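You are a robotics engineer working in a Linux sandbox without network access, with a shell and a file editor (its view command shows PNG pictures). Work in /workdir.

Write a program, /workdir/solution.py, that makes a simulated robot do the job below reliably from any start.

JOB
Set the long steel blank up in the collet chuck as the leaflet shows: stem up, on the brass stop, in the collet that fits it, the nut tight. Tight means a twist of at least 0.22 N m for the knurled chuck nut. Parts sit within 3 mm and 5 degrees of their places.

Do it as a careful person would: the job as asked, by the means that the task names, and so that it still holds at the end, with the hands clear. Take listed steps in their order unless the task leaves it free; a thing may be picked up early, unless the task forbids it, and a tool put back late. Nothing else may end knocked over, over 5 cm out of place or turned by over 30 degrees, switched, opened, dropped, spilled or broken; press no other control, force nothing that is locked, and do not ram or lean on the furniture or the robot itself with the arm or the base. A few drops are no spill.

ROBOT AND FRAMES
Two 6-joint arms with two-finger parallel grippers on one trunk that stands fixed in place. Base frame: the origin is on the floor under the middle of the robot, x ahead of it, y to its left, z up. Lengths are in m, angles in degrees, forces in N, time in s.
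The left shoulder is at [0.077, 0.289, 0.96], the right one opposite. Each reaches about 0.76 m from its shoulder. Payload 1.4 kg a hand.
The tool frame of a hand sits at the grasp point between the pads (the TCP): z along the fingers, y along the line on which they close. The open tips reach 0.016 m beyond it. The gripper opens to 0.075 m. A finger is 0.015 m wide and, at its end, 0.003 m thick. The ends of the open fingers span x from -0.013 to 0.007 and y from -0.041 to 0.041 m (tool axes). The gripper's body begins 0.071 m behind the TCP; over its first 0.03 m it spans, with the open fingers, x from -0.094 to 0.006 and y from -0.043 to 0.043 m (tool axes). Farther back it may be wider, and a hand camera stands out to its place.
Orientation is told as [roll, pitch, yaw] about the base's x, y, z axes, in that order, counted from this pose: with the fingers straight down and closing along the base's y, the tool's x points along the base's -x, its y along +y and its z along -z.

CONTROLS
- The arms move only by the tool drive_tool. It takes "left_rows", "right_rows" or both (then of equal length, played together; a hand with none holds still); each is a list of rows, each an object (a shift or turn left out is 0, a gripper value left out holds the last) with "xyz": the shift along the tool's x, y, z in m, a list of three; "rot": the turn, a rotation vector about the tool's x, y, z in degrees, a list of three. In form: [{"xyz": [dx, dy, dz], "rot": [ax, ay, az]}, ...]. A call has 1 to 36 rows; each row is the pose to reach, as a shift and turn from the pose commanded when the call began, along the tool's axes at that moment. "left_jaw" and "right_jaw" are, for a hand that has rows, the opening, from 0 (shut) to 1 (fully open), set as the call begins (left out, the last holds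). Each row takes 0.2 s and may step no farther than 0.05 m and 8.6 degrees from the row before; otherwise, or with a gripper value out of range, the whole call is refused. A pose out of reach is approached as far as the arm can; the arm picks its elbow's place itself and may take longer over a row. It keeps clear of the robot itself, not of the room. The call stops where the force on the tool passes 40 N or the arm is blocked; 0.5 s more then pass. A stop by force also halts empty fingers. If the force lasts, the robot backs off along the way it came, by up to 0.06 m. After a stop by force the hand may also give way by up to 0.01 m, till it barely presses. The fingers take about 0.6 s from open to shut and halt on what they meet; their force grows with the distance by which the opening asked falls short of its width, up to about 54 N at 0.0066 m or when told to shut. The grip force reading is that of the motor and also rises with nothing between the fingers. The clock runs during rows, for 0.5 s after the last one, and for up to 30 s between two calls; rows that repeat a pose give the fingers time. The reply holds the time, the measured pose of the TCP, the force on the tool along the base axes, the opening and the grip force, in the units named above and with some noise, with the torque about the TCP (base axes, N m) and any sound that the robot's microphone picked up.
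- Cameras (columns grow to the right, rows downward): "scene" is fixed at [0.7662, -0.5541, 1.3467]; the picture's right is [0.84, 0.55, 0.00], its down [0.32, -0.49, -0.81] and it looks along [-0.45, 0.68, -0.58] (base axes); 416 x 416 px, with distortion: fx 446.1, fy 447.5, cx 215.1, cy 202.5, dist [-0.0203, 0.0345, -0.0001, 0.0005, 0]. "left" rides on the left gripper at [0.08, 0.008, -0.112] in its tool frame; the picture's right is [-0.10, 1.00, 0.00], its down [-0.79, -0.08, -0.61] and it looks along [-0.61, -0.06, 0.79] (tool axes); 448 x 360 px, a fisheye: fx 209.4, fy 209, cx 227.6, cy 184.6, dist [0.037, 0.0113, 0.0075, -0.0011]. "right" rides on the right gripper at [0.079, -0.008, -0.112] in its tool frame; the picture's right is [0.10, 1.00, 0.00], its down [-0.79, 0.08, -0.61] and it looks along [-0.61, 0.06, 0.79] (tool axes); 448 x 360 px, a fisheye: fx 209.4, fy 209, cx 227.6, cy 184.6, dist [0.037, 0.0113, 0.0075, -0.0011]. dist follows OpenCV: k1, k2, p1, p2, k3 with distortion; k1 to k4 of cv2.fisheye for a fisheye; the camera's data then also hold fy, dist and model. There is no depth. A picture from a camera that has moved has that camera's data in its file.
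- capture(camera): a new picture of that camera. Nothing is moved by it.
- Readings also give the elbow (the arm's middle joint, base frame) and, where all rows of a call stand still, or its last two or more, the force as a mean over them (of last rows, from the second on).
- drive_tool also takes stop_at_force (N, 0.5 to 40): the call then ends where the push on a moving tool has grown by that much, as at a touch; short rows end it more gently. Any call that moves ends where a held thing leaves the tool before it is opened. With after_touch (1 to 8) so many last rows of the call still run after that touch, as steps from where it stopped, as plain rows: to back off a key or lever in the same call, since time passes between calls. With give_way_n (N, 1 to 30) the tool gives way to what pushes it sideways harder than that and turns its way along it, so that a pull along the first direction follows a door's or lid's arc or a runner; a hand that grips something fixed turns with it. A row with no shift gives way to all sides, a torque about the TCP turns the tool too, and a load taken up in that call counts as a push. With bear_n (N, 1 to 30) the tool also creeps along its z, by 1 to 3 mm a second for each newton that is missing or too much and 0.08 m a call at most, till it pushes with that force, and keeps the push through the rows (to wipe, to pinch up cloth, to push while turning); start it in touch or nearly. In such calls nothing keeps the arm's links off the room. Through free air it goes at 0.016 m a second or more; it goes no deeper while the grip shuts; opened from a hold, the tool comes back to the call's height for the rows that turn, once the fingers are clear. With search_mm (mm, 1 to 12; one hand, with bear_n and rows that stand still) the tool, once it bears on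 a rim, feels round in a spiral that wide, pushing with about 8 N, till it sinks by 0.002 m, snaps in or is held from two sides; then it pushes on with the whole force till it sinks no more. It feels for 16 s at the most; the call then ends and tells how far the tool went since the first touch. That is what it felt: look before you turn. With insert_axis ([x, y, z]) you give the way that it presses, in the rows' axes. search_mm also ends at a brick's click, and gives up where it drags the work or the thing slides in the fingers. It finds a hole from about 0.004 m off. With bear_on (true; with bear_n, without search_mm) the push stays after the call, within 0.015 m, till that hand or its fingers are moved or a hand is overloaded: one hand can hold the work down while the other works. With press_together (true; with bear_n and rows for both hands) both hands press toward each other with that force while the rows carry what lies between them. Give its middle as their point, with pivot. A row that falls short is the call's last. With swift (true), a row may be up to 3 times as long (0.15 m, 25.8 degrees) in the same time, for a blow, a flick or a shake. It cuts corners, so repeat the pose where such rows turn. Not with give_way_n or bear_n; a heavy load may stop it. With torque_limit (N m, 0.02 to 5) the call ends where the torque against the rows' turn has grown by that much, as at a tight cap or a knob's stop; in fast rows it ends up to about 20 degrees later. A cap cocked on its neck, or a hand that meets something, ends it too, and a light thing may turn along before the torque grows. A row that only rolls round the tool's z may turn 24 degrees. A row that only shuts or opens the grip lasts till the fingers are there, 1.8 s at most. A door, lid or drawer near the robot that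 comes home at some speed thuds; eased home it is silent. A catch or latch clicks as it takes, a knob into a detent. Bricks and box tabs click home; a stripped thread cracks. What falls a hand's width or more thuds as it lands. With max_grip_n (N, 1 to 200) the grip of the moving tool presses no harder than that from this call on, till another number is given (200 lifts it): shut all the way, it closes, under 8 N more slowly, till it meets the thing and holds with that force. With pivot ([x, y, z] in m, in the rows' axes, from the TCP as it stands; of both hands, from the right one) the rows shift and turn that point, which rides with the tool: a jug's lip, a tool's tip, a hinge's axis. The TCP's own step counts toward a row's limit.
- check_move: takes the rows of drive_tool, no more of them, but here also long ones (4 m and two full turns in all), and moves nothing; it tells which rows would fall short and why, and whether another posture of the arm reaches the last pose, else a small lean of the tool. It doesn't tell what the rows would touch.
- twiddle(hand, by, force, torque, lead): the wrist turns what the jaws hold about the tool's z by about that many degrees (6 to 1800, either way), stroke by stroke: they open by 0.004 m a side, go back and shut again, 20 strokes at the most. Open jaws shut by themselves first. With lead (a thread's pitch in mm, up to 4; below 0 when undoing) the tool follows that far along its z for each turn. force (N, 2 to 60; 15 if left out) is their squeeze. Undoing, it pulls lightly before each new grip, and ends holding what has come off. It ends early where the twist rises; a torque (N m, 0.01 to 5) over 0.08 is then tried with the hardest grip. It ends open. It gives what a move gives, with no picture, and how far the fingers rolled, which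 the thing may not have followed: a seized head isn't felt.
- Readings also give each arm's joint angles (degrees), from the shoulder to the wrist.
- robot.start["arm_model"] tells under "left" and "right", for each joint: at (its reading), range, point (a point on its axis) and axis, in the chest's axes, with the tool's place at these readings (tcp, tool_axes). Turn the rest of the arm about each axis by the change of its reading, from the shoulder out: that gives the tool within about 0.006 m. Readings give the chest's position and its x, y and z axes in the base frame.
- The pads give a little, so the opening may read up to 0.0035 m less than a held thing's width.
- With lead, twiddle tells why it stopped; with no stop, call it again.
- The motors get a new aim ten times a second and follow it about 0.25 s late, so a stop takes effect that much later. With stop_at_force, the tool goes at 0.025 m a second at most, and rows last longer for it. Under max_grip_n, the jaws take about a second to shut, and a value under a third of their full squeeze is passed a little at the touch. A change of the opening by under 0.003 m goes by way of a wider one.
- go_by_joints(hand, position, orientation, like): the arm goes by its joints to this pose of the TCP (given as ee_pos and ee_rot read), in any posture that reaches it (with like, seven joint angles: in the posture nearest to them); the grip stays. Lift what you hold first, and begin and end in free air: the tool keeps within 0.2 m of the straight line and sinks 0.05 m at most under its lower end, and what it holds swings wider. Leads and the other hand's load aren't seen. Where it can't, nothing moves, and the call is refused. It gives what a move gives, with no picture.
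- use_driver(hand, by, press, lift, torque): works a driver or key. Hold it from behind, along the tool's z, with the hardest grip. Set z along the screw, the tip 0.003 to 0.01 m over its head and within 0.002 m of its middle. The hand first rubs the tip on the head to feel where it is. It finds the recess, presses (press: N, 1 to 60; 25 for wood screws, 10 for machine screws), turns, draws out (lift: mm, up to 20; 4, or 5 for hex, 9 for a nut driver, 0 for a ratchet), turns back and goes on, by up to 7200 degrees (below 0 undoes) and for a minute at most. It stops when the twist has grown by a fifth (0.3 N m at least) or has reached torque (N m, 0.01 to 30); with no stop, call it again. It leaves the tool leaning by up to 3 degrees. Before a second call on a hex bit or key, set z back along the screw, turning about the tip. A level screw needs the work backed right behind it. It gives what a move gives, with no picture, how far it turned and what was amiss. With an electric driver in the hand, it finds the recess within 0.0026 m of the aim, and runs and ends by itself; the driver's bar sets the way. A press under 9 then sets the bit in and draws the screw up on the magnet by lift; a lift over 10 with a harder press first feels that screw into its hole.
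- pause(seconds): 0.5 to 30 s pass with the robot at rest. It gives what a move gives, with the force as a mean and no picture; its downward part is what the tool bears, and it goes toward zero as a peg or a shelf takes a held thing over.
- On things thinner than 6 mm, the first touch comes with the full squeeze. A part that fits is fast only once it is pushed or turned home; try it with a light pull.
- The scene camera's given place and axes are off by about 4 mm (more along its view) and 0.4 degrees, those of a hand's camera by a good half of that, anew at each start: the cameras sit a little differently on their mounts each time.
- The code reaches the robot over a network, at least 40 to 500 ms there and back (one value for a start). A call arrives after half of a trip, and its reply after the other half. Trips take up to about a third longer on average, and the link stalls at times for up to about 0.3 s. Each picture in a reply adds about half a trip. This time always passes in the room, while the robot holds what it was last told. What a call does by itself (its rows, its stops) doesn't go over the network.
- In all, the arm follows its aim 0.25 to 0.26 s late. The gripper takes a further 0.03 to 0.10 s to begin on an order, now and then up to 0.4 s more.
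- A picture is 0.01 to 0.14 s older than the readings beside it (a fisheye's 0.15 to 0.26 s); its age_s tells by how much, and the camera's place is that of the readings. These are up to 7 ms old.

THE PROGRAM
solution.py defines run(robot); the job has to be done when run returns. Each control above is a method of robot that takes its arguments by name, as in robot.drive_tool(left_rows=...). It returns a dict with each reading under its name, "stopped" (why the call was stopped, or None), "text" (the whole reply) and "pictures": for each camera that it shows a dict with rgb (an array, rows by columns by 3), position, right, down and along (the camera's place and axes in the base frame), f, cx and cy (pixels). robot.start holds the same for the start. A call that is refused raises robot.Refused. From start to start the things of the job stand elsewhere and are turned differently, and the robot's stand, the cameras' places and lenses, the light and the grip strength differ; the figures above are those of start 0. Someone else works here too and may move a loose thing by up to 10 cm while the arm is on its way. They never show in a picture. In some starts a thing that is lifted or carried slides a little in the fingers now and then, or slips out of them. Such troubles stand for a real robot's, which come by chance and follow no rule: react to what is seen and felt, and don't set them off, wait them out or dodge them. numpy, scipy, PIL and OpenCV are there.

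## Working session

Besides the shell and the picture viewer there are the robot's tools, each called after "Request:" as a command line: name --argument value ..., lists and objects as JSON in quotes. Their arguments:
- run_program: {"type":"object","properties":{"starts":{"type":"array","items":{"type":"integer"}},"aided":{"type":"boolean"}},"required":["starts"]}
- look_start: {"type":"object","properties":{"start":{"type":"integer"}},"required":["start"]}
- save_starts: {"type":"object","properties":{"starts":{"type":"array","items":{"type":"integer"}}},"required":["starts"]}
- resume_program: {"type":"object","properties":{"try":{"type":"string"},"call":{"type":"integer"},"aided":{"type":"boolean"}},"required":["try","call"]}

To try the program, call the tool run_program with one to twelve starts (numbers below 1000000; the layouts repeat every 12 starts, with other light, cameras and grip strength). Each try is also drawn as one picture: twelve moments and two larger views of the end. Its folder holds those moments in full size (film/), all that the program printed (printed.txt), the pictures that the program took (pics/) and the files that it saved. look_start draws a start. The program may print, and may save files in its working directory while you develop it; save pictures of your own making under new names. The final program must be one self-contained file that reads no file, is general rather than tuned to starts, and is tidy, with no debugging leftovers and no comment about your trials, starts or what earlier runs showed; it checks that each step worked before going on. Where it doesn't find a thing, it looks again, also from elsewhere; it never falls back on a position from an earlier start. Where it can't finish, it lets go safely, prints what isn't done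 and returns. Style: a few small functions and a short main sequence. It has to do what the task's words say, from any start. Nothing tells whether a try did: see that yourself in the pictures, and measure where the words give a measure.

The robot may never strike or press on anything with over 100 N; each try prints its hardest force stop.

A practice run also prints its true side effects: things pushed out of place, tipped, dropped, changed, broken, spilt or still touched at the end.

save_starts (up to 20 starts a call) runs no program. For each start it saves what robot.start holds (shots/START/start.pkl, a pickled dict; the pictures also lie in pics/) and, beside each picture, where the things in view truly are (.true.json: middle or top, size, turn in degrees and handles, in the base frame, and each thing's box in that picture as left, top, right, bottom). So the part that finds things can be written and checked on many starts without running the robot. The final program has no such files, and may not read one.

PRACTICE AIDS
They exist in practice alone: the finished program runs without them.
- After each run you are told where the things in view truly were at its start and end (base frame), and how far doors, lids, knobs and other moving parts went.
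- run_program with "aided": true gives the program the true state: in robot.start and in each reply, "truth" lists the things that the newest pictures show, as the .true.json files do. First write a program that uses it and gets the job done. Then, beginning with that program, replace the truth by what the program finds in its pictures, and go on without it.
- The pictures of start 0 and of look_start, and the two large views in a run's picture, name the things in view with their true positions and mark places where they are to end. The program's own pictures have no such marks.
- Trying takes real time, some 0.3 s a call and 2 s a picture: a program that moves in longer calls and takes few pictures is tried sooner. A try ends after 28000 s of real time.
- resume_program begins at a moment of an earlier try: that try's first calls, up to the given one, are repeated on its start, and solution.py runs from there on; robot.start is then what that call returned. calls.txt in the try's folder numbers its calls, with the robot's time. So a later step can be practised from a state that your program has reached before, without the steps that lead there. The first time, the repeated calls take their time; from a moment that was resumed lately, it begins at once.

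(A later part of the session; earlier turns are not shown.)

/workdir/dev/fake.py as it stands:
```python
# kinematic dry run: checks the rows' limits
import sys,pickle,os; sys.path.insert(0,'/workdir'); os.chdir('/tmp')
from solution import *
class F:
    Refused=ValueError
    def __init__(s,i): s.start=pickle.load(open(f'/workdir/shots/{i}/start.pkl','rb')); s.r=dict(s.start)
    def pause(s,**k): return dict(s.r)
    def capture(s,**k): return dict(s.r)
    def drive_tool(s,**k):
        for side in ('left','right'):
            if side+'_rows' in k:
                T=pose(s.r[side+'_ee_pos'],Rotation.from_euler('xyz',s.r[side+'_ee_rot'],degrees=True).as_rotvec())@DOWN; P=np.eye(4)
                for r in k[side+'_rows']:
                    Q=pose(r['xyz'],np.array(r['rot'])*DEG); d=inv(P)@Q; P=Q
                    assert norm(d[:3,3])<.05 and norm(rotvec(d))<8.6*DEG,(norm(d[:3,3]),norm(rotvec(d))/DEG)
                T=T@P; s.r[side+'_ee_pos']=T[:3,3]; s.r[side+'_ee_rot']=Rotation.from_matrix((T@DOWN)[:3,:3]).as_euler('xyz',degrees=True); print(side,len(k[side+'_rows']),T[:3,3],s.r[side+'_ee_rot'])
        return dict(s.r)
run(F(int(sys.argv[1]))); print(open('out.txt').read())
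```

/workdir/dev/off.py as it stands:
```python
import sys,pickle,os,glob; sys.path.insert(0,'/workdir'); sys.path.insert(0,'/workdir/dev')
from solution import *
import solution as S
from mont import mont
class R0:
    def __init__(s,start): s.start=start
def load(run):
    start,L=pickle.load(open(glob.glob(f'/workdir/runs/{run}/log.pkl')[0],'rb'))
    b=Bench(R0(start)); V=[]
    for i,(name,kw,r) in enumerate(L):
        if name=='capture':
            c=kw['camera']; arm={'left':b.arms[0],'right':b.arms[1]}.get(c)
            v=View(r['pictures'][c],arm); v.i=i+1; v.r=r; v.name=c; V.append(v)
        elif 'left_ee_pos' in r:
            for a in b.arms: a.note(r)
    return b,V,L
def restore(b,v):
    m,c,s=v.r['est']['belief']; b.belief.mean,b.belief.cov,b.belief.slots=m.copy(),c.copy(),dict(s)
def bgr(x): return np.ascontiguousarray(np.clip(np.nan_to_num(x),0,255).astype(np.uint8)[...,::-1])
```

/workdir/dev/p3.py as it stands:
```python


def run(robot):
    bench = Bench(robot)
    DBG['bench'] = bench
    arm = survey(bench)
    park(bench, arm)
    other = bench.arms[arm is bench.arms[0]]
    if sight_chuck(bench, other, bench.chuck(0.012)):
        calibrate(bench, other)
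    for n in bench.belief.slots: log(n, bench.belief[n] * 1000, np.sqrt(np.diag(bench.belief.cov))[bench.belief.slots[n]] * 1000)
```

View /workdir/v/m.png

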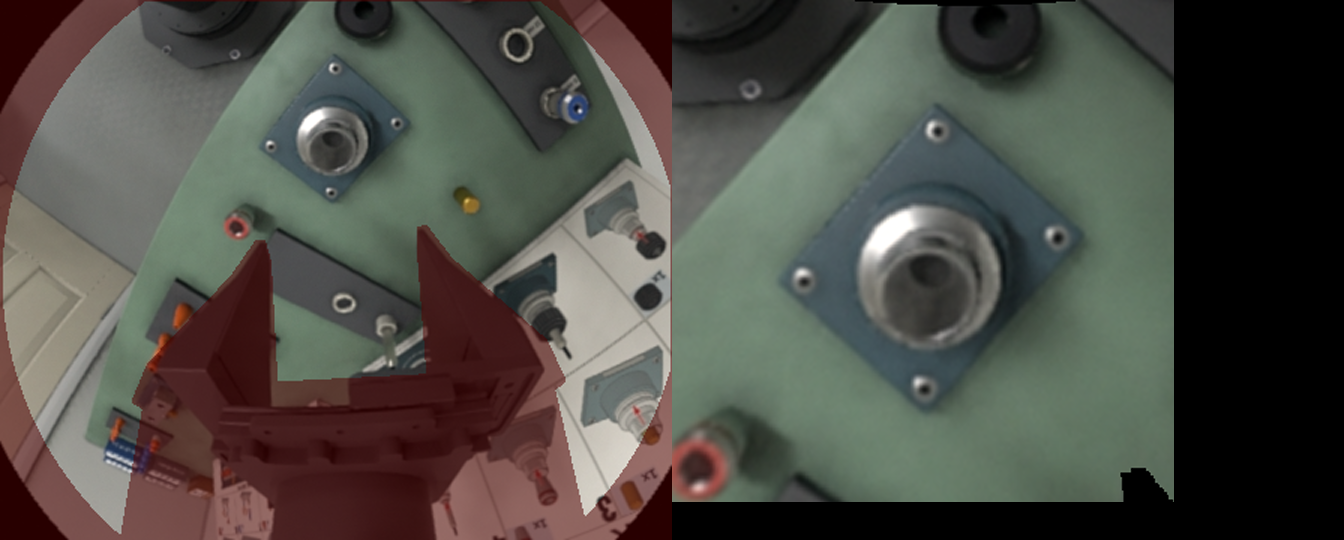

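```bash
cd /workdir/dev; ls; wc -l p1.py p2.py p3.py dbg.py off.py fake.py mont.py; cat p1.py
```

```text
ba.pkl
base.py
cam.py
dbg.py
fake.py
kin.py
mont.py
obs.pkl
off.py
p1.py
p2.py
p3.py
rings.py
t1.py
t10.py
t11.py
t12.py
t2.py
t3.py
t4.py
t5.py
t6.py
t7.py
t8.py
t9.py
  249 p1.py
  325 p2.py
   11 p3.py
   40 dbg.py
   19 off.py
   18 fake.py
   19 mont.py
  681 total
"""Set the long steel blank up in the collet chuck: brass stop, collet, blank, nut."""
import cv2
import numpy as np
from numpy.linalg import inv, norm
from scipy.spatial.transform import Rotation

MM, DEG = 0.001, np.pi / 180
X, Y, Z = np.eye(3)
BENCH = 0.72


class Trouble(Exception):
    """A step did not work."""


# ---------------------------------------------------------------- geometry

def pose(shift=(0, 0, 0), turn=(0, 0, 0)):
    """The 4 x 4 pose with this shift and this rotation vector."""
    frame = np.eye(4)
    frame[:3, :3], frame[:3, 3] = cv2.Rodrigues(np.array(turn, float))[0], shift
    return frame


def rotvec(frame):
    return Rotation.from_matrix(frame[:3, :3]).as_rotvec()


def placed(frame, points):
    return np.asarray(points) @ frame[:3, :3].T + frame[:3, 3]


def heading(angle):
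    return np.stack([np.cos(angle), np.sin(angle), 0 * angle], -1)


def turned_solid(*profile):
    """Points on a convex turned shape, given as (radius, height) pairs in mm."""
    return np.concatenate([r * heading(np.arange(0, 360, 7.5) * DEG) + z * Z for r, z in profile]) * MM


DOWN = pose(turn=np.pi * Y)


def hand_pose(point, yaw, lean):
    """Fingers down at the point, leaning forward by `lean` and closing on a level line."""
    return pose(point, yaw * Z) @ pose(turn=-lean * Y) @ DOWN


# ---------------------------------------------------------------- the robot's build

UPPER_ARM, FOREARM, WRIST_DROP, HAND = 0.264, np.array([-0.06, 0, 0.245]), 0.074, np.array([0.044, 0, 0.1663])
JOINT_RANGE = np.array([[-100, -60, 24, -88, -88, -118], [100, 118, 170, 88, 88, 118]]) * DEG
JAW = 0.075
FINGER = np.array([[-57, 1.9, -43.6], [-6.5, 0, 15.5], [5.7, 0, 15.2], [6.1, 2.55, 15.6],
                   [6.1, 7.4, -11.8], [7.5, 25.5, -58.8]]) * MM


def links(sign, q):
    """The frames of the elbow, the wrist and the TCP at these joint angles."""
    elbow = pose([0.06, 0.3 * sign, 0.96], q[0] * Z) @ pose(0.02 * X, q[1] * Y) @ pose(UPPER_ARM * Z, q[2] * Y)
    wrist = elbow @ pose(FOREARM, (q[3] - np.pi) * Y)
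    return elbow, wrist, wrist @ pose(-WRIST_DROP * Z, q[4] * X) @ pose(turn=q[5] * Z) @ DOWN @ pose(HAND)


def joints(sign, tcp):
    """The joint angles for a pose of the TCP; out of reach, the elbow comes out straight."""
    x, y, z = placed(tcp, -HAND) - [0.06, 0.3 * sign, 0.96]
    swing = np.arctan2(y, x)
    rest = pose(turn=-swing * Z) @ tcp @ DOWN
    pitch = np.arctan2(rest[0, 2], rest[2, 2])
    out, up = np.hypot(x, y) - 0.02 + WRIST_DROP * np.sin(pitch), z + WRIST_DROP * np.cos(pitch)
    fore = norm(FOREARM)
    bend = np.arccos(np.clip((out ** 2 + up ** 2 - UPPER_ARM ** 2 - fore ** 2) / (2 * UPPER_ARM * fore), -1, 1))
    shoulder = np.arctan2(out, up) - np.arctan2(fore * np.sin(bend), UPPER_ARM + fore * np.cos(bend))
    elbow = bend + np.arctan2(-FOREARM[0], FOREARM[2])
    return np.array([swing, shoulder, elbow, pitch + np.pi - shoulder - elbow,
                     -np.arcsin(rest[1, 2]), np.arctan2(rest[1, 0], rest[1, 1])])


def joint_room(q):
    return min((q - JOINT_RANGE[0]).min(), (JOINT_RANGE[1] - q).min())


# ---------------------------------------------------------------- estimation

class Belief:
    """A Kalman filter over named quantities: the errors of the arms and the places of things."""

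    def __init__(self):
        self.mean, self.cov, self.slots = np.zeros(0), np.zeros((0, 0)), {}

    def __getitem__(self, name):
        return self.mean[self.slots[name]]

    def __contains__(self, name):
        return name in self.slots

    def put(self, name, mean, sigma):
        """Start a quantity afresh."""
        if name not in self:
            self.slots[name] = len(self.mean) + np.arange(len(mean))
            self.mean, self.cov = np.pad(self.mean, (0, len(mean))), np.pad(self.cov, (0, len(mean)))
        self.loosen(name, sigma, keep=0)
        self.mean[self.slots[name]] = mean

    def loosen(self, name, sigma, keep=1):
        """Scale a quantity by `keep` and let it drift by `sigma`."""
        at, scale = self.slots[name], np.ones(len(self.mean))
        scale[at] = keep
        self.mean, self.cov = self.mean * scale, self.cov * np.outer(scale, scale)
        self.cov[at, at] += np.square(sigma)

    def update(self, names, misfit):
        """Take in measurements. misfit() gives a row for each, in sigmas; outliers lose their weight."""
        at = np.concatenate([self.slots[name] for name in names])
        prior = self.mean.copy()
        for tolerance in (60, 20, 8, 4, 3, 3):
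            miss, slopes = misfit(), []
            for i in at:
                self.mean[i] += 1e-6
                slopes.append((misfit() - miss) / 1e-6)
                self.mean[i] -= 1e-6
            weight = 1 / np.sqrt(1 + (miss ** 2).sum(1, keepdims=True) / tolerance ** 2)
            slope = (slopes * weight).reshape(len(at), -1).T
            spread = self.cov[:, at] @ slope.T
            gain = spread @ inv(slope @ spread[at] + np.eye(miss.size))
            self.mean = prior + gain @ (slope @ (self.mean - prior)[at] - (miss * weight).ravel())
        self.cov = self.cov - gain @ spread.T
        self.cov = (self.cov + self.cov.T) / 2


# ---------------------------------------------------------------- pictures

BRIGHT, RED, YELLOW, BLUE = np.float32([[1 / 3, 1 / 3, 1 / 3], [1, -0.7, -0.3], [0.8, 0.2, -1], [-0.8, -0.2, 1]])


def is_green(r, g, b):
    return (g > 1.08 * r) & (g > 1.08 * b) & (g > 30)


def is_teal(r, g, b):
    return (b > 1.17 * r) & (g > 1.1 * r) & (b > 0.98 * g) & (b < 1.35 * g)


def is_white(r, g, b):
    return (r > 115) & (g < 1.08 * r)


class View:
    """A picture, balanced on the green of the bench, and the way from places to its pixels."""

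    def __init__(self, picture, arm=None):
        self.lens, self.arm = picture, arm
        self.given = np.eye(4)
        self.given[:3] = np.transpose([picture[key] for key in ("right", "down", "along", "position")])
        rgb = np.float32(picture["rgb"])
        r, g, b = cv2.split(cv2.blur(rgb, (5, 5)) + 4)
        bench = rgb[(g * g > 1.25 * r * b) & (g > 35)]
        self.rgb = rgb * np.float32([95, 112, 95]) / np.median(bench, 0) if len(bench) > 500 else rgb
        self.open = cv2.erode(np.uint8(r + g + b > 18), np.ones((3, 3)), borderValue=0)
        if arm:
            self.q, self.width = arm.q, arm.width
            self.open = cv2.circle(self.open * 0, (round(picture["cx"]), round(picture["cy"])), 228, 1, -1)
            for piece in arm.pieces():
                corners = cv2.convexHull(np.int32(self.pixels(piece, arm.mount()).round()))
                cv2.fillConvexPoly(self.open, corners, 0)
            self.open = cv2.erode(self.open, np.ones((3, 3)), borderValue=0)

    def hand(self):
        return self.arm.tcp(self.q)

    def camera(self):
        return self.hand() @ self.arm.mount() if self.arm else self.given

    def pixels(self, points, camera=None):
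        x, y, z = np.moveaxis(placed(inv(self.camera() if camera is None else camera), points), -1, 0)
        lens, radius = self.lens, np.hypot(x, y) + 1e-9
        fisheye = lens.get("model") == "fisheye"
        ideal = np.arctan2(radius, z) if fisheye else radius / np.maximum(z, 0.01)
        terms = enumerate(lens.get("dist", [])[:4 if fisheye else 2], 1)
        scale = ideal * (1 + sum(k * ideal ** (2 * n) for n, k in terms)) / radius
        return np.stack([lens["cx"] + lens["f"] * x * scale, lens["cy"] + lens.get("fy", lens["f"]) * y * scale], -1)

    def at(self, pixels):
        """The colours at an array of pixels; NaN where the camera sees nothing or its own hand."""
        pixels = np.float32(pixels)
        colours = cv2.remap(self.rgb, pixels, None, cv2.INTER_CUBIC)
        colours[cv2.remap(self.open, pixels, None, cv2.INTER_NEAREST) == 0] = np.nan
        return colours

    def shows(self, test, points):
        return test(*np.moveaxis(self.at(self.pixels(points)) + 4, -1, 0))


def grid(centre, half, step):
    ticks = np.arange(-round(half / step), round(half / step) + 1) * step
    return centre + ticks[:, None, None] * X + ticks[None, :, None] * Y


def share(mask, inner, outer, step):
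    """For each cell of a grid, the share of the ring round it in which the mask holds."""
    radius = norm(grid(0, outer, step), axis=2)
    ring = np.float32((radius >= inner) & (radius <= outer))
    return cv2.filter2D(np.float32(mask), -1, ring / ring.sum(), borderType=cv2.BORDER_CONSTANT)


def summit(before, top, after):
    """Where the parabola through three evenly spaced values has its top."""
    return np.clip(0.5 * (before - after) / np.minimum(before - 2 * top + after, -1e-6), -1, 1)


# name: tint, inner and outer radius, height
RINGS = {"chuck": (BRIGHT, 2.3 * MM, 4.8 * MM, BENCH + 12 * MM),
         "yellow ring": (YELLOW, 5 * MM, 10.7 * MM, BENCH + 46 * MM),
         "blue ring": (BLUE, 4 * MM, 10.7 * MM, BENCH + 46 * MM),
         "collet seat": (BRIGHT, 10.2 * MM, 13.7 * MM, BENCH + 17.3 * MM),
         "stop seat": (BRIGHT, 8.5 * MM, 12.2 * MM, BENCH + 14.5 * MM)}
BOLT_CIRCLE = 52.35 * MM


def ring_matches(view, name, centre, reach, step=0.5 * MM):
    """Where, near a place, the view shows a level ring of this kind: (likeness, place), the best first."""
    tint, inner, outer, height = RINGS[name]
    radius = norm(grid(0, outer + 2.5 * MM, step), axis=2)
    disc = np.float32(radius <= outer + 2.2 * MM)
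    ring = np.float32(np.tanh((radius - inner) / (0.9 * MM)) - np.tanh((radius - outer) / (0.9 * MM)))
    ring = (ring - np.average(ring, weights=disc)) * disc
    places = grid(np.r_[centre[:2], height], reach + outer + 2.5 * MM, step)
    patch = view.at(view.pixels(places)) @ tint
    hidden, patch = np.float32(np.isnan(patch)), np.nan_to_num(patch)
    fit, total, squares, hidden = (cv2.matchTemplate(a, b, cv2.TM_CCORR) for a, b in
                                   ((patch, ring), (patch, disc), (patch ** 2, disc), (hidden, disc)))
    like = fit / norm(ring) / np.sqrt(abs(squares - total ** 2 / disc.sum()) + 25 * disc.sum())
    peaks = (like == cv2.dilate(like, np.ones((7, 7)))) & (like > 0.6) & (hidden < 0.5)
    found = [(like[i, j], places[i + len(disc) // 2, j + len(disc) // 2]
              + step * (summit(*like[i - 1:i + 2, j]) * X + summit(*like[i, j - 1:j + 2]) * Y))
             for i, j in np.argwhere(peaks[1:-1, 1:-1]) + 1]
    return sorted(found, key=lambda match: -match[0])


def edges(image, pixels, normals, reach):
    """The steepest fall of a one-channel image along each normal: its place and its steepness."""
    steps = np.arange(-reach - 1, reach + 1.01, 0.5)
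    profile = image(pixels[:, None] + steps[:, None] * normals[:, None])
    fall = np.nan_to_num(profile[:, :-2] - profile[:, 2:])
    rows, best = np.arange(len(fall)), fall[:, 1:-1].argmax(1) + 1
    offset = steps[best + 1] + 0.5 * summit(fall[rows, best - 1], fall[rows, best], fall[rows, best + 1])
    return pixels + offset[:, None] * normals, fall[rows, best] * (abs(offset) < reach)
```

```bash
cd /workdir/dev; cat p2.py; cat p3.py; cat dbg.py; cat off.py; cat mont.py; cat fake.py
```

```text
# ---------------------------------------------------------------- arms

class Arm:
    """An arm. Its poses are the true ones: the readings, corrected by the errors learnt from pictures."""

    PLAY = np.array([0.2, 0.15, 0.15, 0.2, 0.25, 0.25]) * DEG

    def __init__(self, robot, belief, side):
        self.robot, self.belief, self.side, self.sign = robot, belief, side, 1 if side == "left" else -1
        self.errors = [side + kind for kind in (" offsets", " sag", " play", " mount")]
        for name, sigma in zip(self.errors, (np.array([1.2, 1.8, 1.5, 2.5, 2.5, 2.5]) * DEG, np.full(3, 0.6 * DEG),
                                             self.PLAY, np.array([2.2, 1.5, 2.4, 3, 3, 3]) * MM)):
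            belief.put(name, 0 * sigma, sigma)
        self.note(robot.start)
        self.given_mount = inv(self.reading) @ View(robot.start["pictures"][side]).given
        self.seen_at, self.calibrated, self.load = self.q, False, np.zeros((0, 4))

    def note(self, reply):
        """Keep the readings of a reply."""
        turn = Rotation.from_euler("xyz", reply[self.side + "_ee_rot"], degrees=True).as_rotvec()
        self.reading = pose(reply[self.side + "_ee_pos"], turn) @ DOWN
        self.q, self.width = joints(self.sign, self.reading), reply[self.side + "_grip_width"]
        self.force = np.array(reply.get(self.side + "_mean force", reply[self.side + "_contact_force"]))
        self.torque = np.array(reply[self.side + "_wrist_torque"])
        return reply["stopped"]

    def error(self, q):
        offsets, sag, play, _ = (self.belief[name] for name in self.errors)
        return offsets + play + np.r_[0, sag * np.sin(np.cumsum(q[1:4])), 0, 0]

    def tcp(self, q=None):
        q = self.q if q is None else q
        return links(self.sign, q + self.error(q))[2]

    def mount(self):
        shift, turn = self.belief[self.errors[3]].reshape(2, 3)
        return pose(shift) @ self.given_mount @ pose(turn=turn)

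    def pieces(self):
        """The convex pieces of the hand that its camera sees, in the tool frame."""
        finger = np.r_[FINGER, [[0.007, 0.025, -0.073], [-0.08, 0, -0.073]]] + self.width / 2 * Y
        body = [[x, y, z] for x, z in ((0.006, -0.068), (-0.03, -0.058), (-0.01, -0.14)) for y in (-0.06, 0, 0.06)]
        return [finger[1:5], finger[1:5] * [1, -1, 1], finger[[0, 1, 4, 5, 6, 7]],
                finger[[0, 1, 4, 5, 6, 7]] * [1, -1, 1], np.array(body)]

    def spheres(self, tcp, width):
        """Spheres (x, y, z, radius) that cover the arm's end and its load."""
        elbow, wrist, _ = links(self.sign, joints(self.sign, tcp))
        finger = np.array([[3, 1, 13, 3], [-4, 1, 13, 3], [3, 2, 3, 4], [-13, 2, 3, 4], [2, 3, -10, 5], [-23, 3, -10, 5],
                           [0, 6, -25, 7], [-34, 6, -25, 7], [-4, 10, -43, 10], [-45, 10, -43, 10],
                           [-7, 12, -64, 14], [-36, 12, -64, 14], [-66, 12, -64, 14]]) * MM + [0, width / 2, 0, 0]
        body = np.array([[x, y, -80, 20] for x in (-14, -44, -76) for y in (-26, 0, 26)]
                        + [[-44, 0, -120, 34], [-44, 0, -165, 38], [10, 0, -125, 8], [40, 0, -124, 8],
                           [65, 0, -123, 12], [88, 8 * self.sign, -122, 18]]) * MM
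        spheres = np.r_[finger, finger * [1, -1, 1, 1], body, self.load]
        spheres[:, :3] = placed(tcp, spheres[:, :3])
        forearm = np.linspace(elbow[:3, 3], wrist[:3, 3], 4)
        return np.r_[spheres, np.c_[np.r_[forearm, placed(wrist, [[0.06, 0, -WRIST_DROP]])], np.full(5, 0.045)]]

    def drive(self, poses, width=None, **options):
        """Go through these poses; tell why the move was stopped, if it was."""
        rows = []
        for tcp in poses:
            q = joints(self.sign, tcp)
            step = inv(self.reading) @ links(self.sign, q - self.error(q - self.error(q)))[2]
            rows.append({"xyz": step[:3, 3].tolist(), "rot": (rotvec(step) / DEG).tolist()})
        if width is not None:
            options[self.side + "_jaw"] = float(np.clip(width / JAW, 0, 1))
        return self.note(self.robot.drive_tool(**{self.side + "_rows": rows}, **options))

    def line(self, goal, step=0.02, fraction=1):
        """The poses on the straight way to a goal, or on a fraction of that way."""
        start = self.tcp()
        way = inv(start) @ goal
        count = int(np.clip(max(norm(way[:3, 3]) / step, norm(rotvec(way)) / (6 * DEG)) + 1, 1, 32))
        return [start @ pose(way[:3, 3] * t, rotvec(way) * t) for t in np.linspace(0, fraction, count + 1)[1:]]

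    def view(self):
        """A new picture from this hand, at rest."""
        self.note(self.robot.pause(seconds=0.5))
        keep = np.exp(-abs(self.q - self.seen_at).max() / (40 * DEG) - 0.02)
        self.belief.loosen(self.errors[2], self.PLAY * np.sqrt(1 - keep ** 2), keep)
        self.seen_at = self.q
        return View(self.robot.capture(camera=self.side)["pictures"][self.side], self)


# ---------------------------------------------------------------- the bench

class Bench:
    """What is known of the bench: its landmarks, the parts and what stands in the way."""

    def __init__(self, robot):
        self.robot, self.belief = robot, Belief()
        self.arms = [Arm(robot, self.belief, side) for side in ("left", "right")]
        self.views, self.leaflet, self.posts = [], None, {}

    def chuck(self, height):
        return np.r_[self.belief["chuck"][:2], BENCH + height]

    def landmarks(self):
        bolts = self.chuck(0) + BOLT_CIRCLE * heading(self.belief["chuck"][2] + np.arange(4) * np.pi / 2)
        marks = [("chuck", bolt) for bolt in bolts]
        marks += [(name, self.belief[name]) for name in list(RINGS)[1:] if name in self.belief]
        return [(name, np.r_[place[:2], RINGS[name][3]]) for name, place in marks]

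    def register(self, view, seen):
        """Correct the arm and the landmarks by the places at which a view shows landmarks {index: place}."""
        pixels = view.pixels(list(seen.values()))
        names = [self.landmarks()[i][0] for i in seen]
        sigma = np.array([[0.2 if name == "chuck" else 0.5 if "seat" in name else 0.3] for name in names])
        self.belief.update(view.arm.errors + sorted(set(names)), lambda: (
            view.pixels(np.array([place for _, place in self.landmarks()])[list(seen)]) - pixels) / sigma)

    def look(self, arm):
        """Take a picture from a hand and learn from the landmarks in it where the hand is."""
        view, seen = arm.view(), {}
        for i, (name, place) in enumerate(self.landmarks()):
            sight = view.camera()[:3, 3] - place
            if sight[2] > (0.6 if "seat" in name else 0.35) * norm(sight):
                seen.update({i: found for _, found in ring_matches(view, name, place, 0.008 if arm.calibrated else 0.012)[:1]})
        if seen:
            self.register(view, seen)
        self.views.append(view)
        return view

    def clearance(self, spheres, but=()):
        """The least distance of these spheres from the bench and what stands on it."""
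        centres, radii = spheres[:, :3], spheres[:, 3]
        gaps = [centres[:, 2] - BENCH + np.where(radii > 0.011, -0.008, 0.015)]
        if self.leaflet is not None:
            gaps.append(-placed(inv(self.leaflet), centres)[:, 0])
        for name, posts in self.posts.items():
            for x, y, radius, top in posts if name not in but else ():
                beside, above = np.hypot(centres[:, 0] - x, centres[:, 1] - y) - radius, centres[:, 2] - top
                gaps.append(np.where(np.minimum(beside, above) > 0, np.hypot(beside, above), np.maximum(beside, above)))
        return (np.min(gaps, 0) - radii).min()


def route(bench, arm, goal, width):
    """The way to a goal, up, across and down, that keeps clear of things with the least lift."""
    def lifted(tcp, height):
        way = [joints(arm.sign, tcp)]
        for lift in np.arange(0.01, height - tcp[2, 3], 0.01):
            inward = -heading(way[0][0])
            tries = (joints(arm.sign, pose(lift * Z + back * inward) @ tcp) for back in np.arange(0, lift, 0.005))
            way += [next((q for q in tries if joint_room(q - arm.error(q)) > 0), way[-1])]
        return way

    best = None
    for height in BENCH + np.arange(0.04, 0.29, 0.03):
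        up, down = lifted(arm.tcp(), height), lifted(goal, height)[::-1]
        across = np.linspace(up[-1], down[0], int(abs(up[-1] - down[0]) @ [1, 1, 1, 1, 1, 1] / (7.5 * DEG)) + 2)
        way = [links(arm.sign, q)[2] for q in up[2:-1:2] + list(across) + down[::-2][::-1]]
        gaps = np.array([bench.clearance(arm.spheres(tcp, max(width, arm.width))) for tcp in way])
        cost = (np.maximum(0, 0.015 - gaps) ** 2).sum() + 2e-4 * height
        if best is None or cost < best[0]:
            best = cost, way
    return best[1]


def travel(bench, arm, goal, width=None):
    """Take a hand to a goal through free air."""
    way = route(bench, arm, goal, width or 0)
    for first in range(0, len(way), 20):
        stopped = arm.drive(way[first:first + 20], width if first == 0 else None)
        if stopped:
            raise Trouble("the arm was stopped on its way: " + stopped)


def park(bench, arm):
    travel(bench, arm, hand_pose([0.19, 0.4 * arm.sign, 1.0], 20 * DEG * arm.sign, 0))


def strain(bench, arm, tcp, width, but=()):
    """How awkward a pose is: 0 with room to spare, infinite out of reach or in collision."""
    q = joints(arm.sign, tcp)
    room = min(joint_room(q - arm.error(q)), joint_room(q) + 4 * DEG)
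    gap = bench.clearance(arm.spheres(tcp, width), but) if room > 0 else -1
    return np.inf if gap < 0 else max(0, 1 - room / (12 * DEG)) ** 2 + 3 * max(0, 1 - gap / 0.018) ** 2


def vantage(bench, arm, point, yaw, lean, back=0.12):
    """A pose from which the hand looks at a point, as near to this yaw and lean as it can."""
    def cost(option):
        return strain(bench, arm, option[1], JAW) + option[0]

    options = [(abs(a) / 40 + abs(b * DEG - lean) / (20 * DEG), hand_pose(point, yaw + a * DEG, b * DEG) @ pose(-back * Z))
               for a in range(-90, 91, 15) for b in range(0, 51, 10)]
    best = min(options, key=cost)
    return best[1] if cost(best) < np.inf else None


# ---------------------------------------------------------------- finding things

def chuck_candidates(views):
    """Places that look like the chuck's teal plate on the green bench, the likeliest first."""
    step = 4 * MM
    places, score = grid([0.45, 0, BENCH + 0.012], 0.64, step)[85:-75], 0
    for view in views:
        sight = view.camera()[:3, 3] - places
        teal = view.shows(is_teal, places) & (sight[..., 2] > 0.5 * norm(sight, axis=2))
        like = share(teal, 0.02, 0.046, step) * (1 - share(teal, 0.062, 0.08, step)) ** 4
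        like *= share(view.shows(is_green, places), 0.06, 0.08, step)
        score = score + (0.5 * cv2.dilate(like, np.ones((15, 15))) + 0.1 * like if view.arm else like)
    for _ in range(4):
        best = places[np.unravel_index(score.argmax(), score.shape)]
        if score.max() > 0.15:
            yield best
        score[norm(places - best, axis=2) < 0.09] = 0


def find_leaflet(views, chuck):
    """The frame of the leaflet's face, x pointing into it; its foot runs along the bench's front edge."""
    depths, best = np.arange(-0.16, 0.34, 0.003), (0.5, None)
    for angle in np.arange(-80, 81) * DEG:
        places = np.r_[chuck[:2], BENCH + 0.002] + depths[:, None, None] * heading(angle)
        places = places + np.arange(-0.2, 0.25, 0.01)[:, None] * heading(angle - np.pi / 2)
        green, white = (np.array([view.shows(test, places) for view in views]) for test in (is_green, is_white))
        foot = (green[:, :-4] & white[:, 4:]).any(0).mean(1) * (depths[2:-2] > 0.12)
        front = (~green[:, :-4] & green[:, 4:]).any(0).mean(1) * (depths[2:-2] < -0.04)
        foot = np.convolve(foot, [0.3, 0.4, 0.3], "same")
        if foot.max() + front.max() / 2 > best[0]:
            best = foot.max() + front.max() / 2, pose(places[foot.argmax() + 2, 20], angle * Z)
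    return None if best[1] is None else best[1] @ pose(turn=20 * DEG * Y)


def find_bolts(view, near):
    """The chuck's middle and turn, and the places of its bolts {index: place}, if the view shows three."""
    found = ring_matches(view, "chuck", near, 0.1, 0.8 * MM)[:12]
    best = (0, None)
    for a, b in ((a, b) for _, a in found for _, b in found if abs(norm(a - b) / BOLT_CIRCLE - 2 ** 0.5) < 0.2):
        middle = (a + b + np.cross(Z, b - a)) / 2
        corners = enumerate([a, b, 2 * middle - a, 2 * middle - b])
        bolts = {i: (like, place) for i, corner in corners for like, place in found[::-1] if norm(place - corner) < 0.008}
        score = sum(like for like, _ in bolts.values())
        if len(bolts) > 2 and score > best[0] and view.shows(is_teal, grid(middle, 0.04, 0.004)).mean() > 0.1:
            best = score, (np.r_[middle[:2], np.arctan2(*(a - middle)[1::-1])], {i: bolts[i][1] for i in bolts})
    return best[1]


def fit_mount(arm, views):
    """Learn where the camera sits from the outline of the open fingers."""
    light = cv2.GaussianBlur(np.mean([view.rgb @ BRIGHT for view in views], 0), (0, 0), 0.7)
    sides = np.diff(FINGER, axis=0)
    spots = np.r_[np.linspace(0.35, 0.95, 8), 1.3, 1.6, 2.4, 2.5, 2.6, np.linspace(3.15, 3.85, 6), np.linspace(4.1, 4.7, 8)]
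    along = sides[spots.astype(int)]
    points = FINGER[spots.astype(int)] + along * (spots % 1)[:, None] + JAW / 2 * Y
    points, along = np.r_[points, points * [1, -1, 1]], np.r_[along, along * [-1, 1, -1]]

    def outline(shift=0):
        return views[0].pixels(points + shift * along, arm.mount())

    for reach, sigma in ((9, 4), (4, 2), (2, 0.4)):
        normals = (outline(0.01) - outline()) @ [[0, -1], [1, 0]]
        normals /= norm(normals, axis=1, keepdims=True)
        image = -np.log(light + 10) if reach > 2 else -light
        found, _ = edges(lambda pixels: cv2.remap(image, np.float32(pixels), None, cv2.INTER_CUBIC), outline(), normals, reach)
        arm.belief.update(arm.errors[3:], lambda: ((outline() - found) * normals).sum(1, keepdims=True) / sigma)


def bearing(arm, point):
    return np.arctan2(point[1] - 0.3 * arm.sign, point[0] - 0.06)


def sight_chuck(bench, arm, near):
    """Look for the chuck's bolts near a place; if they are there, tie this arm to them."""
    for turn, lean, aside in ((0, 0, 0.03), (40, 0, 0.03), (-40, 0, 0.03), (0, 10, -0.02)):
        point = near + aside * heading(bearing(arm, near))
        goal = vantage(bench, arm, point, bearing(arm, near) + turn * DEG, lean * DEG, 0.14)
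        if goal is None:
            continue
        travel(bench, arm, goal, JAW)
        view = arm.view()
        found = find_bolts(view, near)
        if found:
            if "chuck" not in bench.belief:
                bench.belief.put("chuck", np.r_[near[:2], found[0][2]], [0.015, 0.015, 0.2])
            quarter = round((found[0][2] - bench.belief["chuck"][2]) / (np.pi / 2))
            bench.register(view, {(i + quarter) % 4: place for i, place in found[1].items()})
            bench.views.append(view)
            return True
    return False


def find_rings(bench):
    """Take the coloured rings and the empty seats on the boards as further landmarks."""
    for name in list(RINGS)[1:]:
        if name in bench.belief:
            continue
        found = [match for view in bench.views[-3:] for match in ring_matches(view, name, bench.chuck(0), 0.26, 1.3 * MM)[:3]
                 if match[0] > 0.75 and all(norm(match[1] - place) > 0.03 for _, place in bench.landmarks())]
        votes = [sum(like for like, other in found if norm(other - place) < 0.005) for _, place in found]
        if max(votes, default=0) > 1.6:
            bench.belief.put(name, found[np.argmax(votes)][1][:2], 0.005)


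def calibrate(bench, arm):
    """Look at the chuck and its surroundings from several sides, to learn the errors of an arm."""
    for turn, lean, aside in ((35, 0, 0), (70, 0, 0.04), (40, 20, 0.08), (0, 35, 0), (-35, 15, 0.06), (-70, 0, 0), (0, 15, 0.08)):
        yaw = bearing(arm, bench.chuck(0)) + arm.sign * turn * DEG
        goal = vantage(bench, arm, bench.chuck(0.012) + aside * heading(yaw), yaw, lean * DEG, 0.13)
        if goal is not None:
            travel(bench, arm, goal, JAW)
            bench.look(arm)
            find_rings(bench)
    fit_mount(arm, [view for view in bench.views if view.arm is arm])
    arm.calibrated = True


def survey(bench):
    views = [View(bench.robot.start["pictures"][arm.side], arm) for arm in bench.arms]
    for arm in bench.arms:
        park(bench, arm)
    scene = View(bench.robot.capture(camera="scene")["pictures"]["scene"])
    for near in chuck_candidates(views + [scene]):
        bench.leaflet = find_leaflet([scene], near)
        arm = bench.arms[0 if near[1] > -0.02 else 1]
        bench.posts["all"] = [(*near[:2], 0.5, BENCH + 0.1)]
        if sight_chuck(bench, arm, near):
            calibrate(bench, arm)
            return arm
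        park(bench, arm)
    raise Trouble("the chuck was not found")


def run(robot):
    bench = Bench(robot)
    DBG['bench'] = bench
    arm = survey(bench)
    park(bench, arm)
    other = bench.arms[arm is bench.arms[0]]
    if sight_chuck(bench, other, bench.chuck(0.012)):
        calibrate(bench, other)
    for n in bench.belief.slots: log(n, bench.belief[n] * 1000, np.sqrt(np.diag(bench.belief.cov))[bench.belief.slots[n]] * 1000)


# ---- development wrapper
import pickle as _pickle, time as _time, traceback as _tb
np.set_printoptions(suppress=True, linewidth=220, precision=2)
DBG = {'log': [], 'out': [], 'truth': {}}
def log(*a): DBG['out'].append(f"[{len(DBG['log'])}] " + ' '.join(' '.join(str(x).split()) for x in a))
class _Rec:
    def __init__(s, robot):
        s.robot, s.start, s.Refused = robot, robot.start, robot.Refused
        DBG['truth'].update({t['name']: t for t in robot.start.get('truth', [])})
    def __getattr__(s, name):
        def call(**kw):
            r = getattr(s.robot, name)(**kw)
            DBG['log'].append([name, kw, r])
            DBG['truth'].update({t['name']: t for t in r.get('truth', [])})
            extra = [l for l in r['text'].split('\n') if not l.startswith(('left', 'right', 'chest', 'clock', 'taken'))]
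            if r['stopped'] or extra: log('   !', name, r['stopped'], extra)
            return r
        return call
_register = Bench.register
def _reg(self, view, seen):
    px = view.pixels(list(seen.values())); P = lambda: view.pixels(np.array([p for _, p in self.landmarks()])[list(seen)])
    a = norm(P() - px, axis=1); t = view.hand(); _register(self, view, seen); d = view.hand()
    DBG['log'][-1][2]['seen'] = ([self.landmarks()[i][0] for i in seen], list(seen), px)
    log('  reg', view.arm.side, list(seen), a.round(1), norm(P() - px, axis=1).round(1), 'moved', (d[:3, 3] - t[:3, 3]) * 1000, rotvec(d @ inv(t)) / DEG)
Bench.register = _reg
_look = Bench.look
def _lk(self, arm):
    v = _look(self, arm); DBG['log'][-1][2]['est'] = dict(q=v.q, width=v.width, hand=v.hand(), mount=arm.mount(), chuck=self.belief['chuck'], belief=(self.belief.mean.copy(), self.belief.cov.copy(), dict(self.belief.slots)))
    return v
Bench.look = _lk
_run = run
def run(robot):
    DBG.update(log=[], out=[], truth={}); t = _time.process_time()
    try: _run(_Rec(robot))
    except Exception as e: DBG['out'].append(_tb.format_exc()); print('CRASH', repr(e)[:200])
    log('cpu', _time.process_time() - t)
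    open('out.txt', 'w').write('\n'.join(DBG['out']) + '\n')
    _pickle.dump((robot.start, DBG['log']), open('log.pkl', 'wb'))
import sys,pickle,os,glob; sys.path.insert(0,'/workdir'); sys.path.insert(0,'/workdir/dev')
from solution import *
import solution as S
from mont import mont
class R0:
    def __init__(s,start): s.start=start
def load(run):
    start,L=pickle.load(open(glob.glob(f'/workdir/runs/{run}/log.pkl')[0],'rb'))
    b=Bench(R0(start)); V=[]
    for i,(name,kw,r) in enumerate(L):
        if name=='capture':
            c=kw['camera']; arm={'left':b.arms[0],'right':b.arms[1]}.get(c)
            v=View(r['pictures'][c],arm); v.i=i+1; v.r=r; v.name=c; V.append(v)
        elif 'left_ee_pos' in r:
            for a in b.arms: a.note(r)
    return b,V,L
def restore(b,v):
    m,c,s=v.r['est']['belief']; b.belief.mean,b.belief.cov,b.belief.slots=m.copy(),c.copy(),dict(s)
def bgr(x): return np.ascontiguousarray(np.clip(np.nan_to_num(x),0,255).astype(np.uint8)[...,::-1])
import sys, cv2, numpy as np
def mont(files, out, cols=3, scale=1.0, rot=False, crop=None):
    ims=[]
    for f in files:
        im=cv2.imread(f) if isinstance(f,str) else f
        if crop: im=im[crop[1]:crop[3],crop[0]:crop[2]]
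        if rot: im=im[::-1,::-1]
        im=cv2.resize(im,None,fx=scale,fy=scale,interpolation=cv2.INTER_CUBIC)
        if isinstance(f,str): cv2.putText(im,f.split('/')[-1][:-4],(3,14),0,0.45,(0,255,255),1)
        ims.append(im)
    H=max(i.shape[0] for i in ims); W=max(i.shape[1] for i in ims)
    rows=(len(ims)+cols-1)//cols
    o=np.zeros((rows*H,cols*W,3),np.uint8)
    for k,i in enumerate(ims): o[k//cols*H:k//cols*H+i.shape[0],k%cols*W:k%cols*W+i.shape[1]]=i
    cv2.imwrite(out,o)
if __name__=='__main__':
    import argparse
    a=argparse.ArgumentParser(); a.add_argument('files',nargs='+'); a.add_argument('-o',default='/workdir/v/m.png'); a.add_argument('-c',type=int,default=3); a.add_argument('-s',type=float,default=1); a.add_argument('-r',action='store_true'); a.add_argument('--crop',type=int,nargs=4)
    a=a.parse_args(); mont(a.files,a.o,a.c,a.s,a.r,a.crop)
# kinematic dry run: checks the rows' limits
import sys,pickle,os; sys.path.insert(0,'/workdir'); os.chdir('/tmp')
from solution import *
class F:
    Refused=ValueError
    def __init__(s,i): s.start=pickle.load(open(f'/workdir/shots/{i}/start.pkl','rb')); s.r=dict(s.start)
    def pause(s,**k): return dict(s.r)
    def capture(s,**k): return dict(s.r)
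    def drive_tool(s,**k):
        for side in ('left','right'):
            if side+'_rows' in k:
                T=pose(s.r[side+'_ee_pos'],Rotation.from_euler('xyz',s.r[side+'_ee_rot'],degrees=True).as_rotvec())@DOWN; P=np.eye(4)
                for r in k[side+'_rows']:
                    Q=pose(r['xyz'],np.array(r['rot'])*DEG); d=inv(P)@Q; P=Q
                    assert norm(d[:3,3])<.05 and norm(rotvec(d))<8.6*DEG,(norm(d[:3,3]),norm(rotvec(d))/DEG)
                T=T@P; s.r[side+'_ee_pos']=T[:3,3]; s.r[side+'_ee_rot']=Rotation.from_matrix((T@DOWN)[:3,:3]).as_euler('xyz',degrees=True); print(side,len(k[side+'_rows']),T[:3,3],s.r[side+'_ee_rot'])
        return dict(s.r)
run(F(int(sys.argv[1]))); print(open('out.txt').read())
```

```bash
cd /workdir; ls runs; ls runs/008_start6 runs/008_start6/pics; cat runs/008_start6/out.txt | head -30; python dev/mont.py start0/pics/000_scene.png start0/pics/000_left.png start0/pics/000_right.png -c 3 -s 1.3
```

```text
002_start8
003_start0
004_start0
004_start7
005_start7
008_start10
008_start11
008_start3
008_start4
008_start6
008_start8
runs/008_start6:
calls.txt
film
film.png
log.pkl
out.txt
pics
printed.txt
solution.py

runs/008_start6/pics:
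000_left.json
000_left.png
000_right.json
000_right.png
000_scene.json
000_scene.png
005_scene.json
005_scene.png
009_left.json
009_left.png
013_left.json
013_left.png
017_left.json
017_left.png
021_left.json
021_left.png
028_left.json
028_left.png
032_left.json
032_left.png
036_left.json
036_left.png
040_left.json
040_left.png
047_left.json
047_left.png
051_left.json
051_left.png
055_left.json
055_left.png
059_left.json
059_left.png
066_left.json
066_left.png
069_left.json
069_left.png
073_left.json
073_left.png
077_left.json
077_left.png
Traceback (most recent call last):
  File "solution.py", line 621, in run
    try: _run(_Rec(robot))
         ~~~~^^^^^^^^^^^^^
  File "solution.py", line 580, in run
    arm = survey(bench)
  File "solution.py", line 574, in survey
    raise Trouble("the chuck was not found")
<run_path>.Trouble: the chuck was not found

[59] cpu 2.341059354
```

View /workdir/v/m.png

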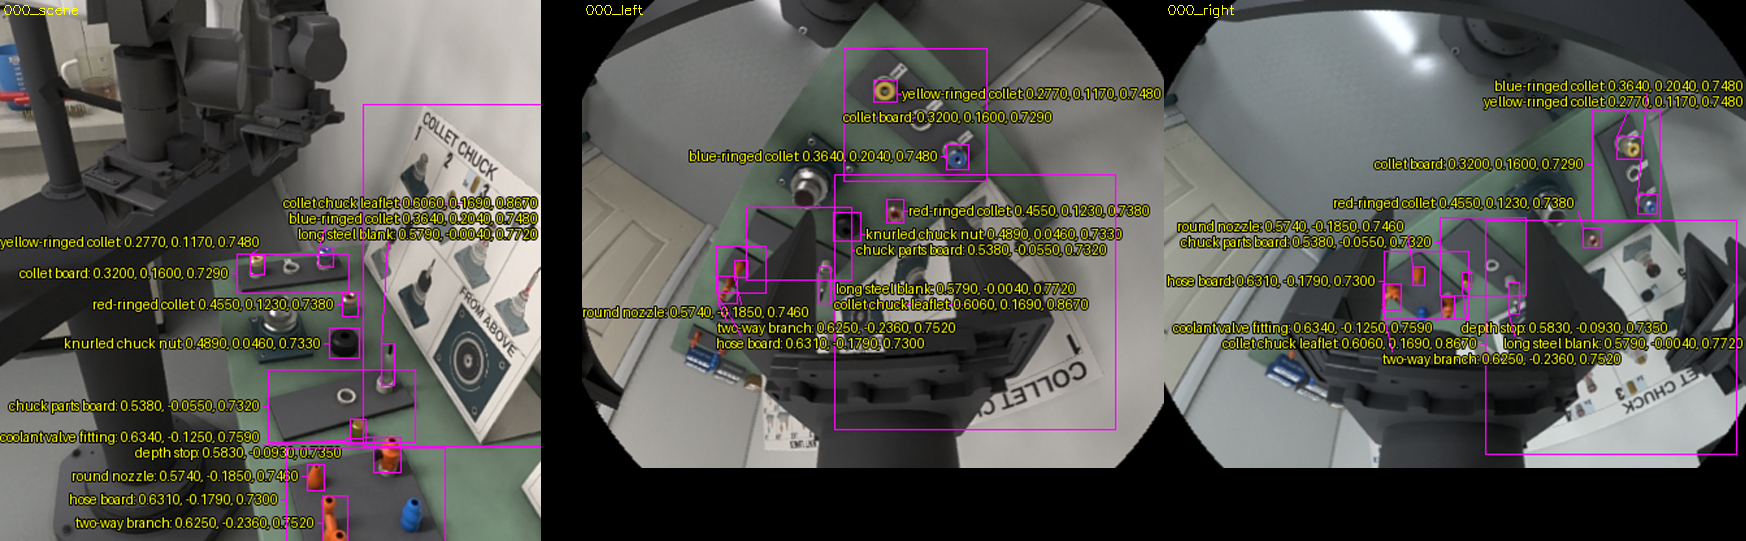

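```bash
cd /workdir; python dev/mont.py runs/008_start{3,4,6,8,10,11}/pics/009_*.png -c 3 -s 1.4; ls runs/008_start{3,4,8,10,11}/pics/ | grep -v json | head -50 | tr '\n' ' '
```

```text
runs/008_start10/pics/: 000_left.png 000_right.png 000_scene.png 005_scene.png 010_left.png 013_left.png 017_left.png 021_left.png 029_right.png 037_left.png 041_left.png 045_left.png 049_left.png  runs/008_start11/pics/: 000_left.png 000_right.png 000_scene.png 007_scene.png 012_left.png 016_left.png 020_left.png 024_left.png 032_right.png 036_right.png 040_right.png 044_right.png 052_left.png 055_left.png 059_left.png 063_left.png  runs/008_start3/pics/: 000_left.png 000_right.png 000_scene.png 005_scene.png 010_left.png 014_left.png 018_left.png 023_left.png 031_right.png 035_right.png 039_right.png 043_right.png 051_right.png 055_right.png 059_right.png 063_right.png [ WARN:0@0.015] global loadsave.cpp:275 findDecoder imread_('runs/008_start3/pics/009_*.png'): can't open/read file: check file path/integrity
Traceback (most recent call last):
  File "/workdir/dev/mont.py", line 19, in <module>
    a=a.parse_args(); mont(a.files,a.o,a.c,a.s,a.r,a.crop)
                      ~~~~^^^^^^^^^^^^^^^^^^^^^^^^^^^^^^^^
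  File "/workdir/dev/mont.py", line 8, in mont
    im=cv2.resize(im,None,fx=scale,fy=scale,interpolation=cv2.INTER_CUBIC)
cv2.error: OpenCV(4.12.0) /io/opencv/modules/imgproc/src/resize.cpp:4208: error: (-215:Assertion failed) !ssize.empty() in function 'resize'
```

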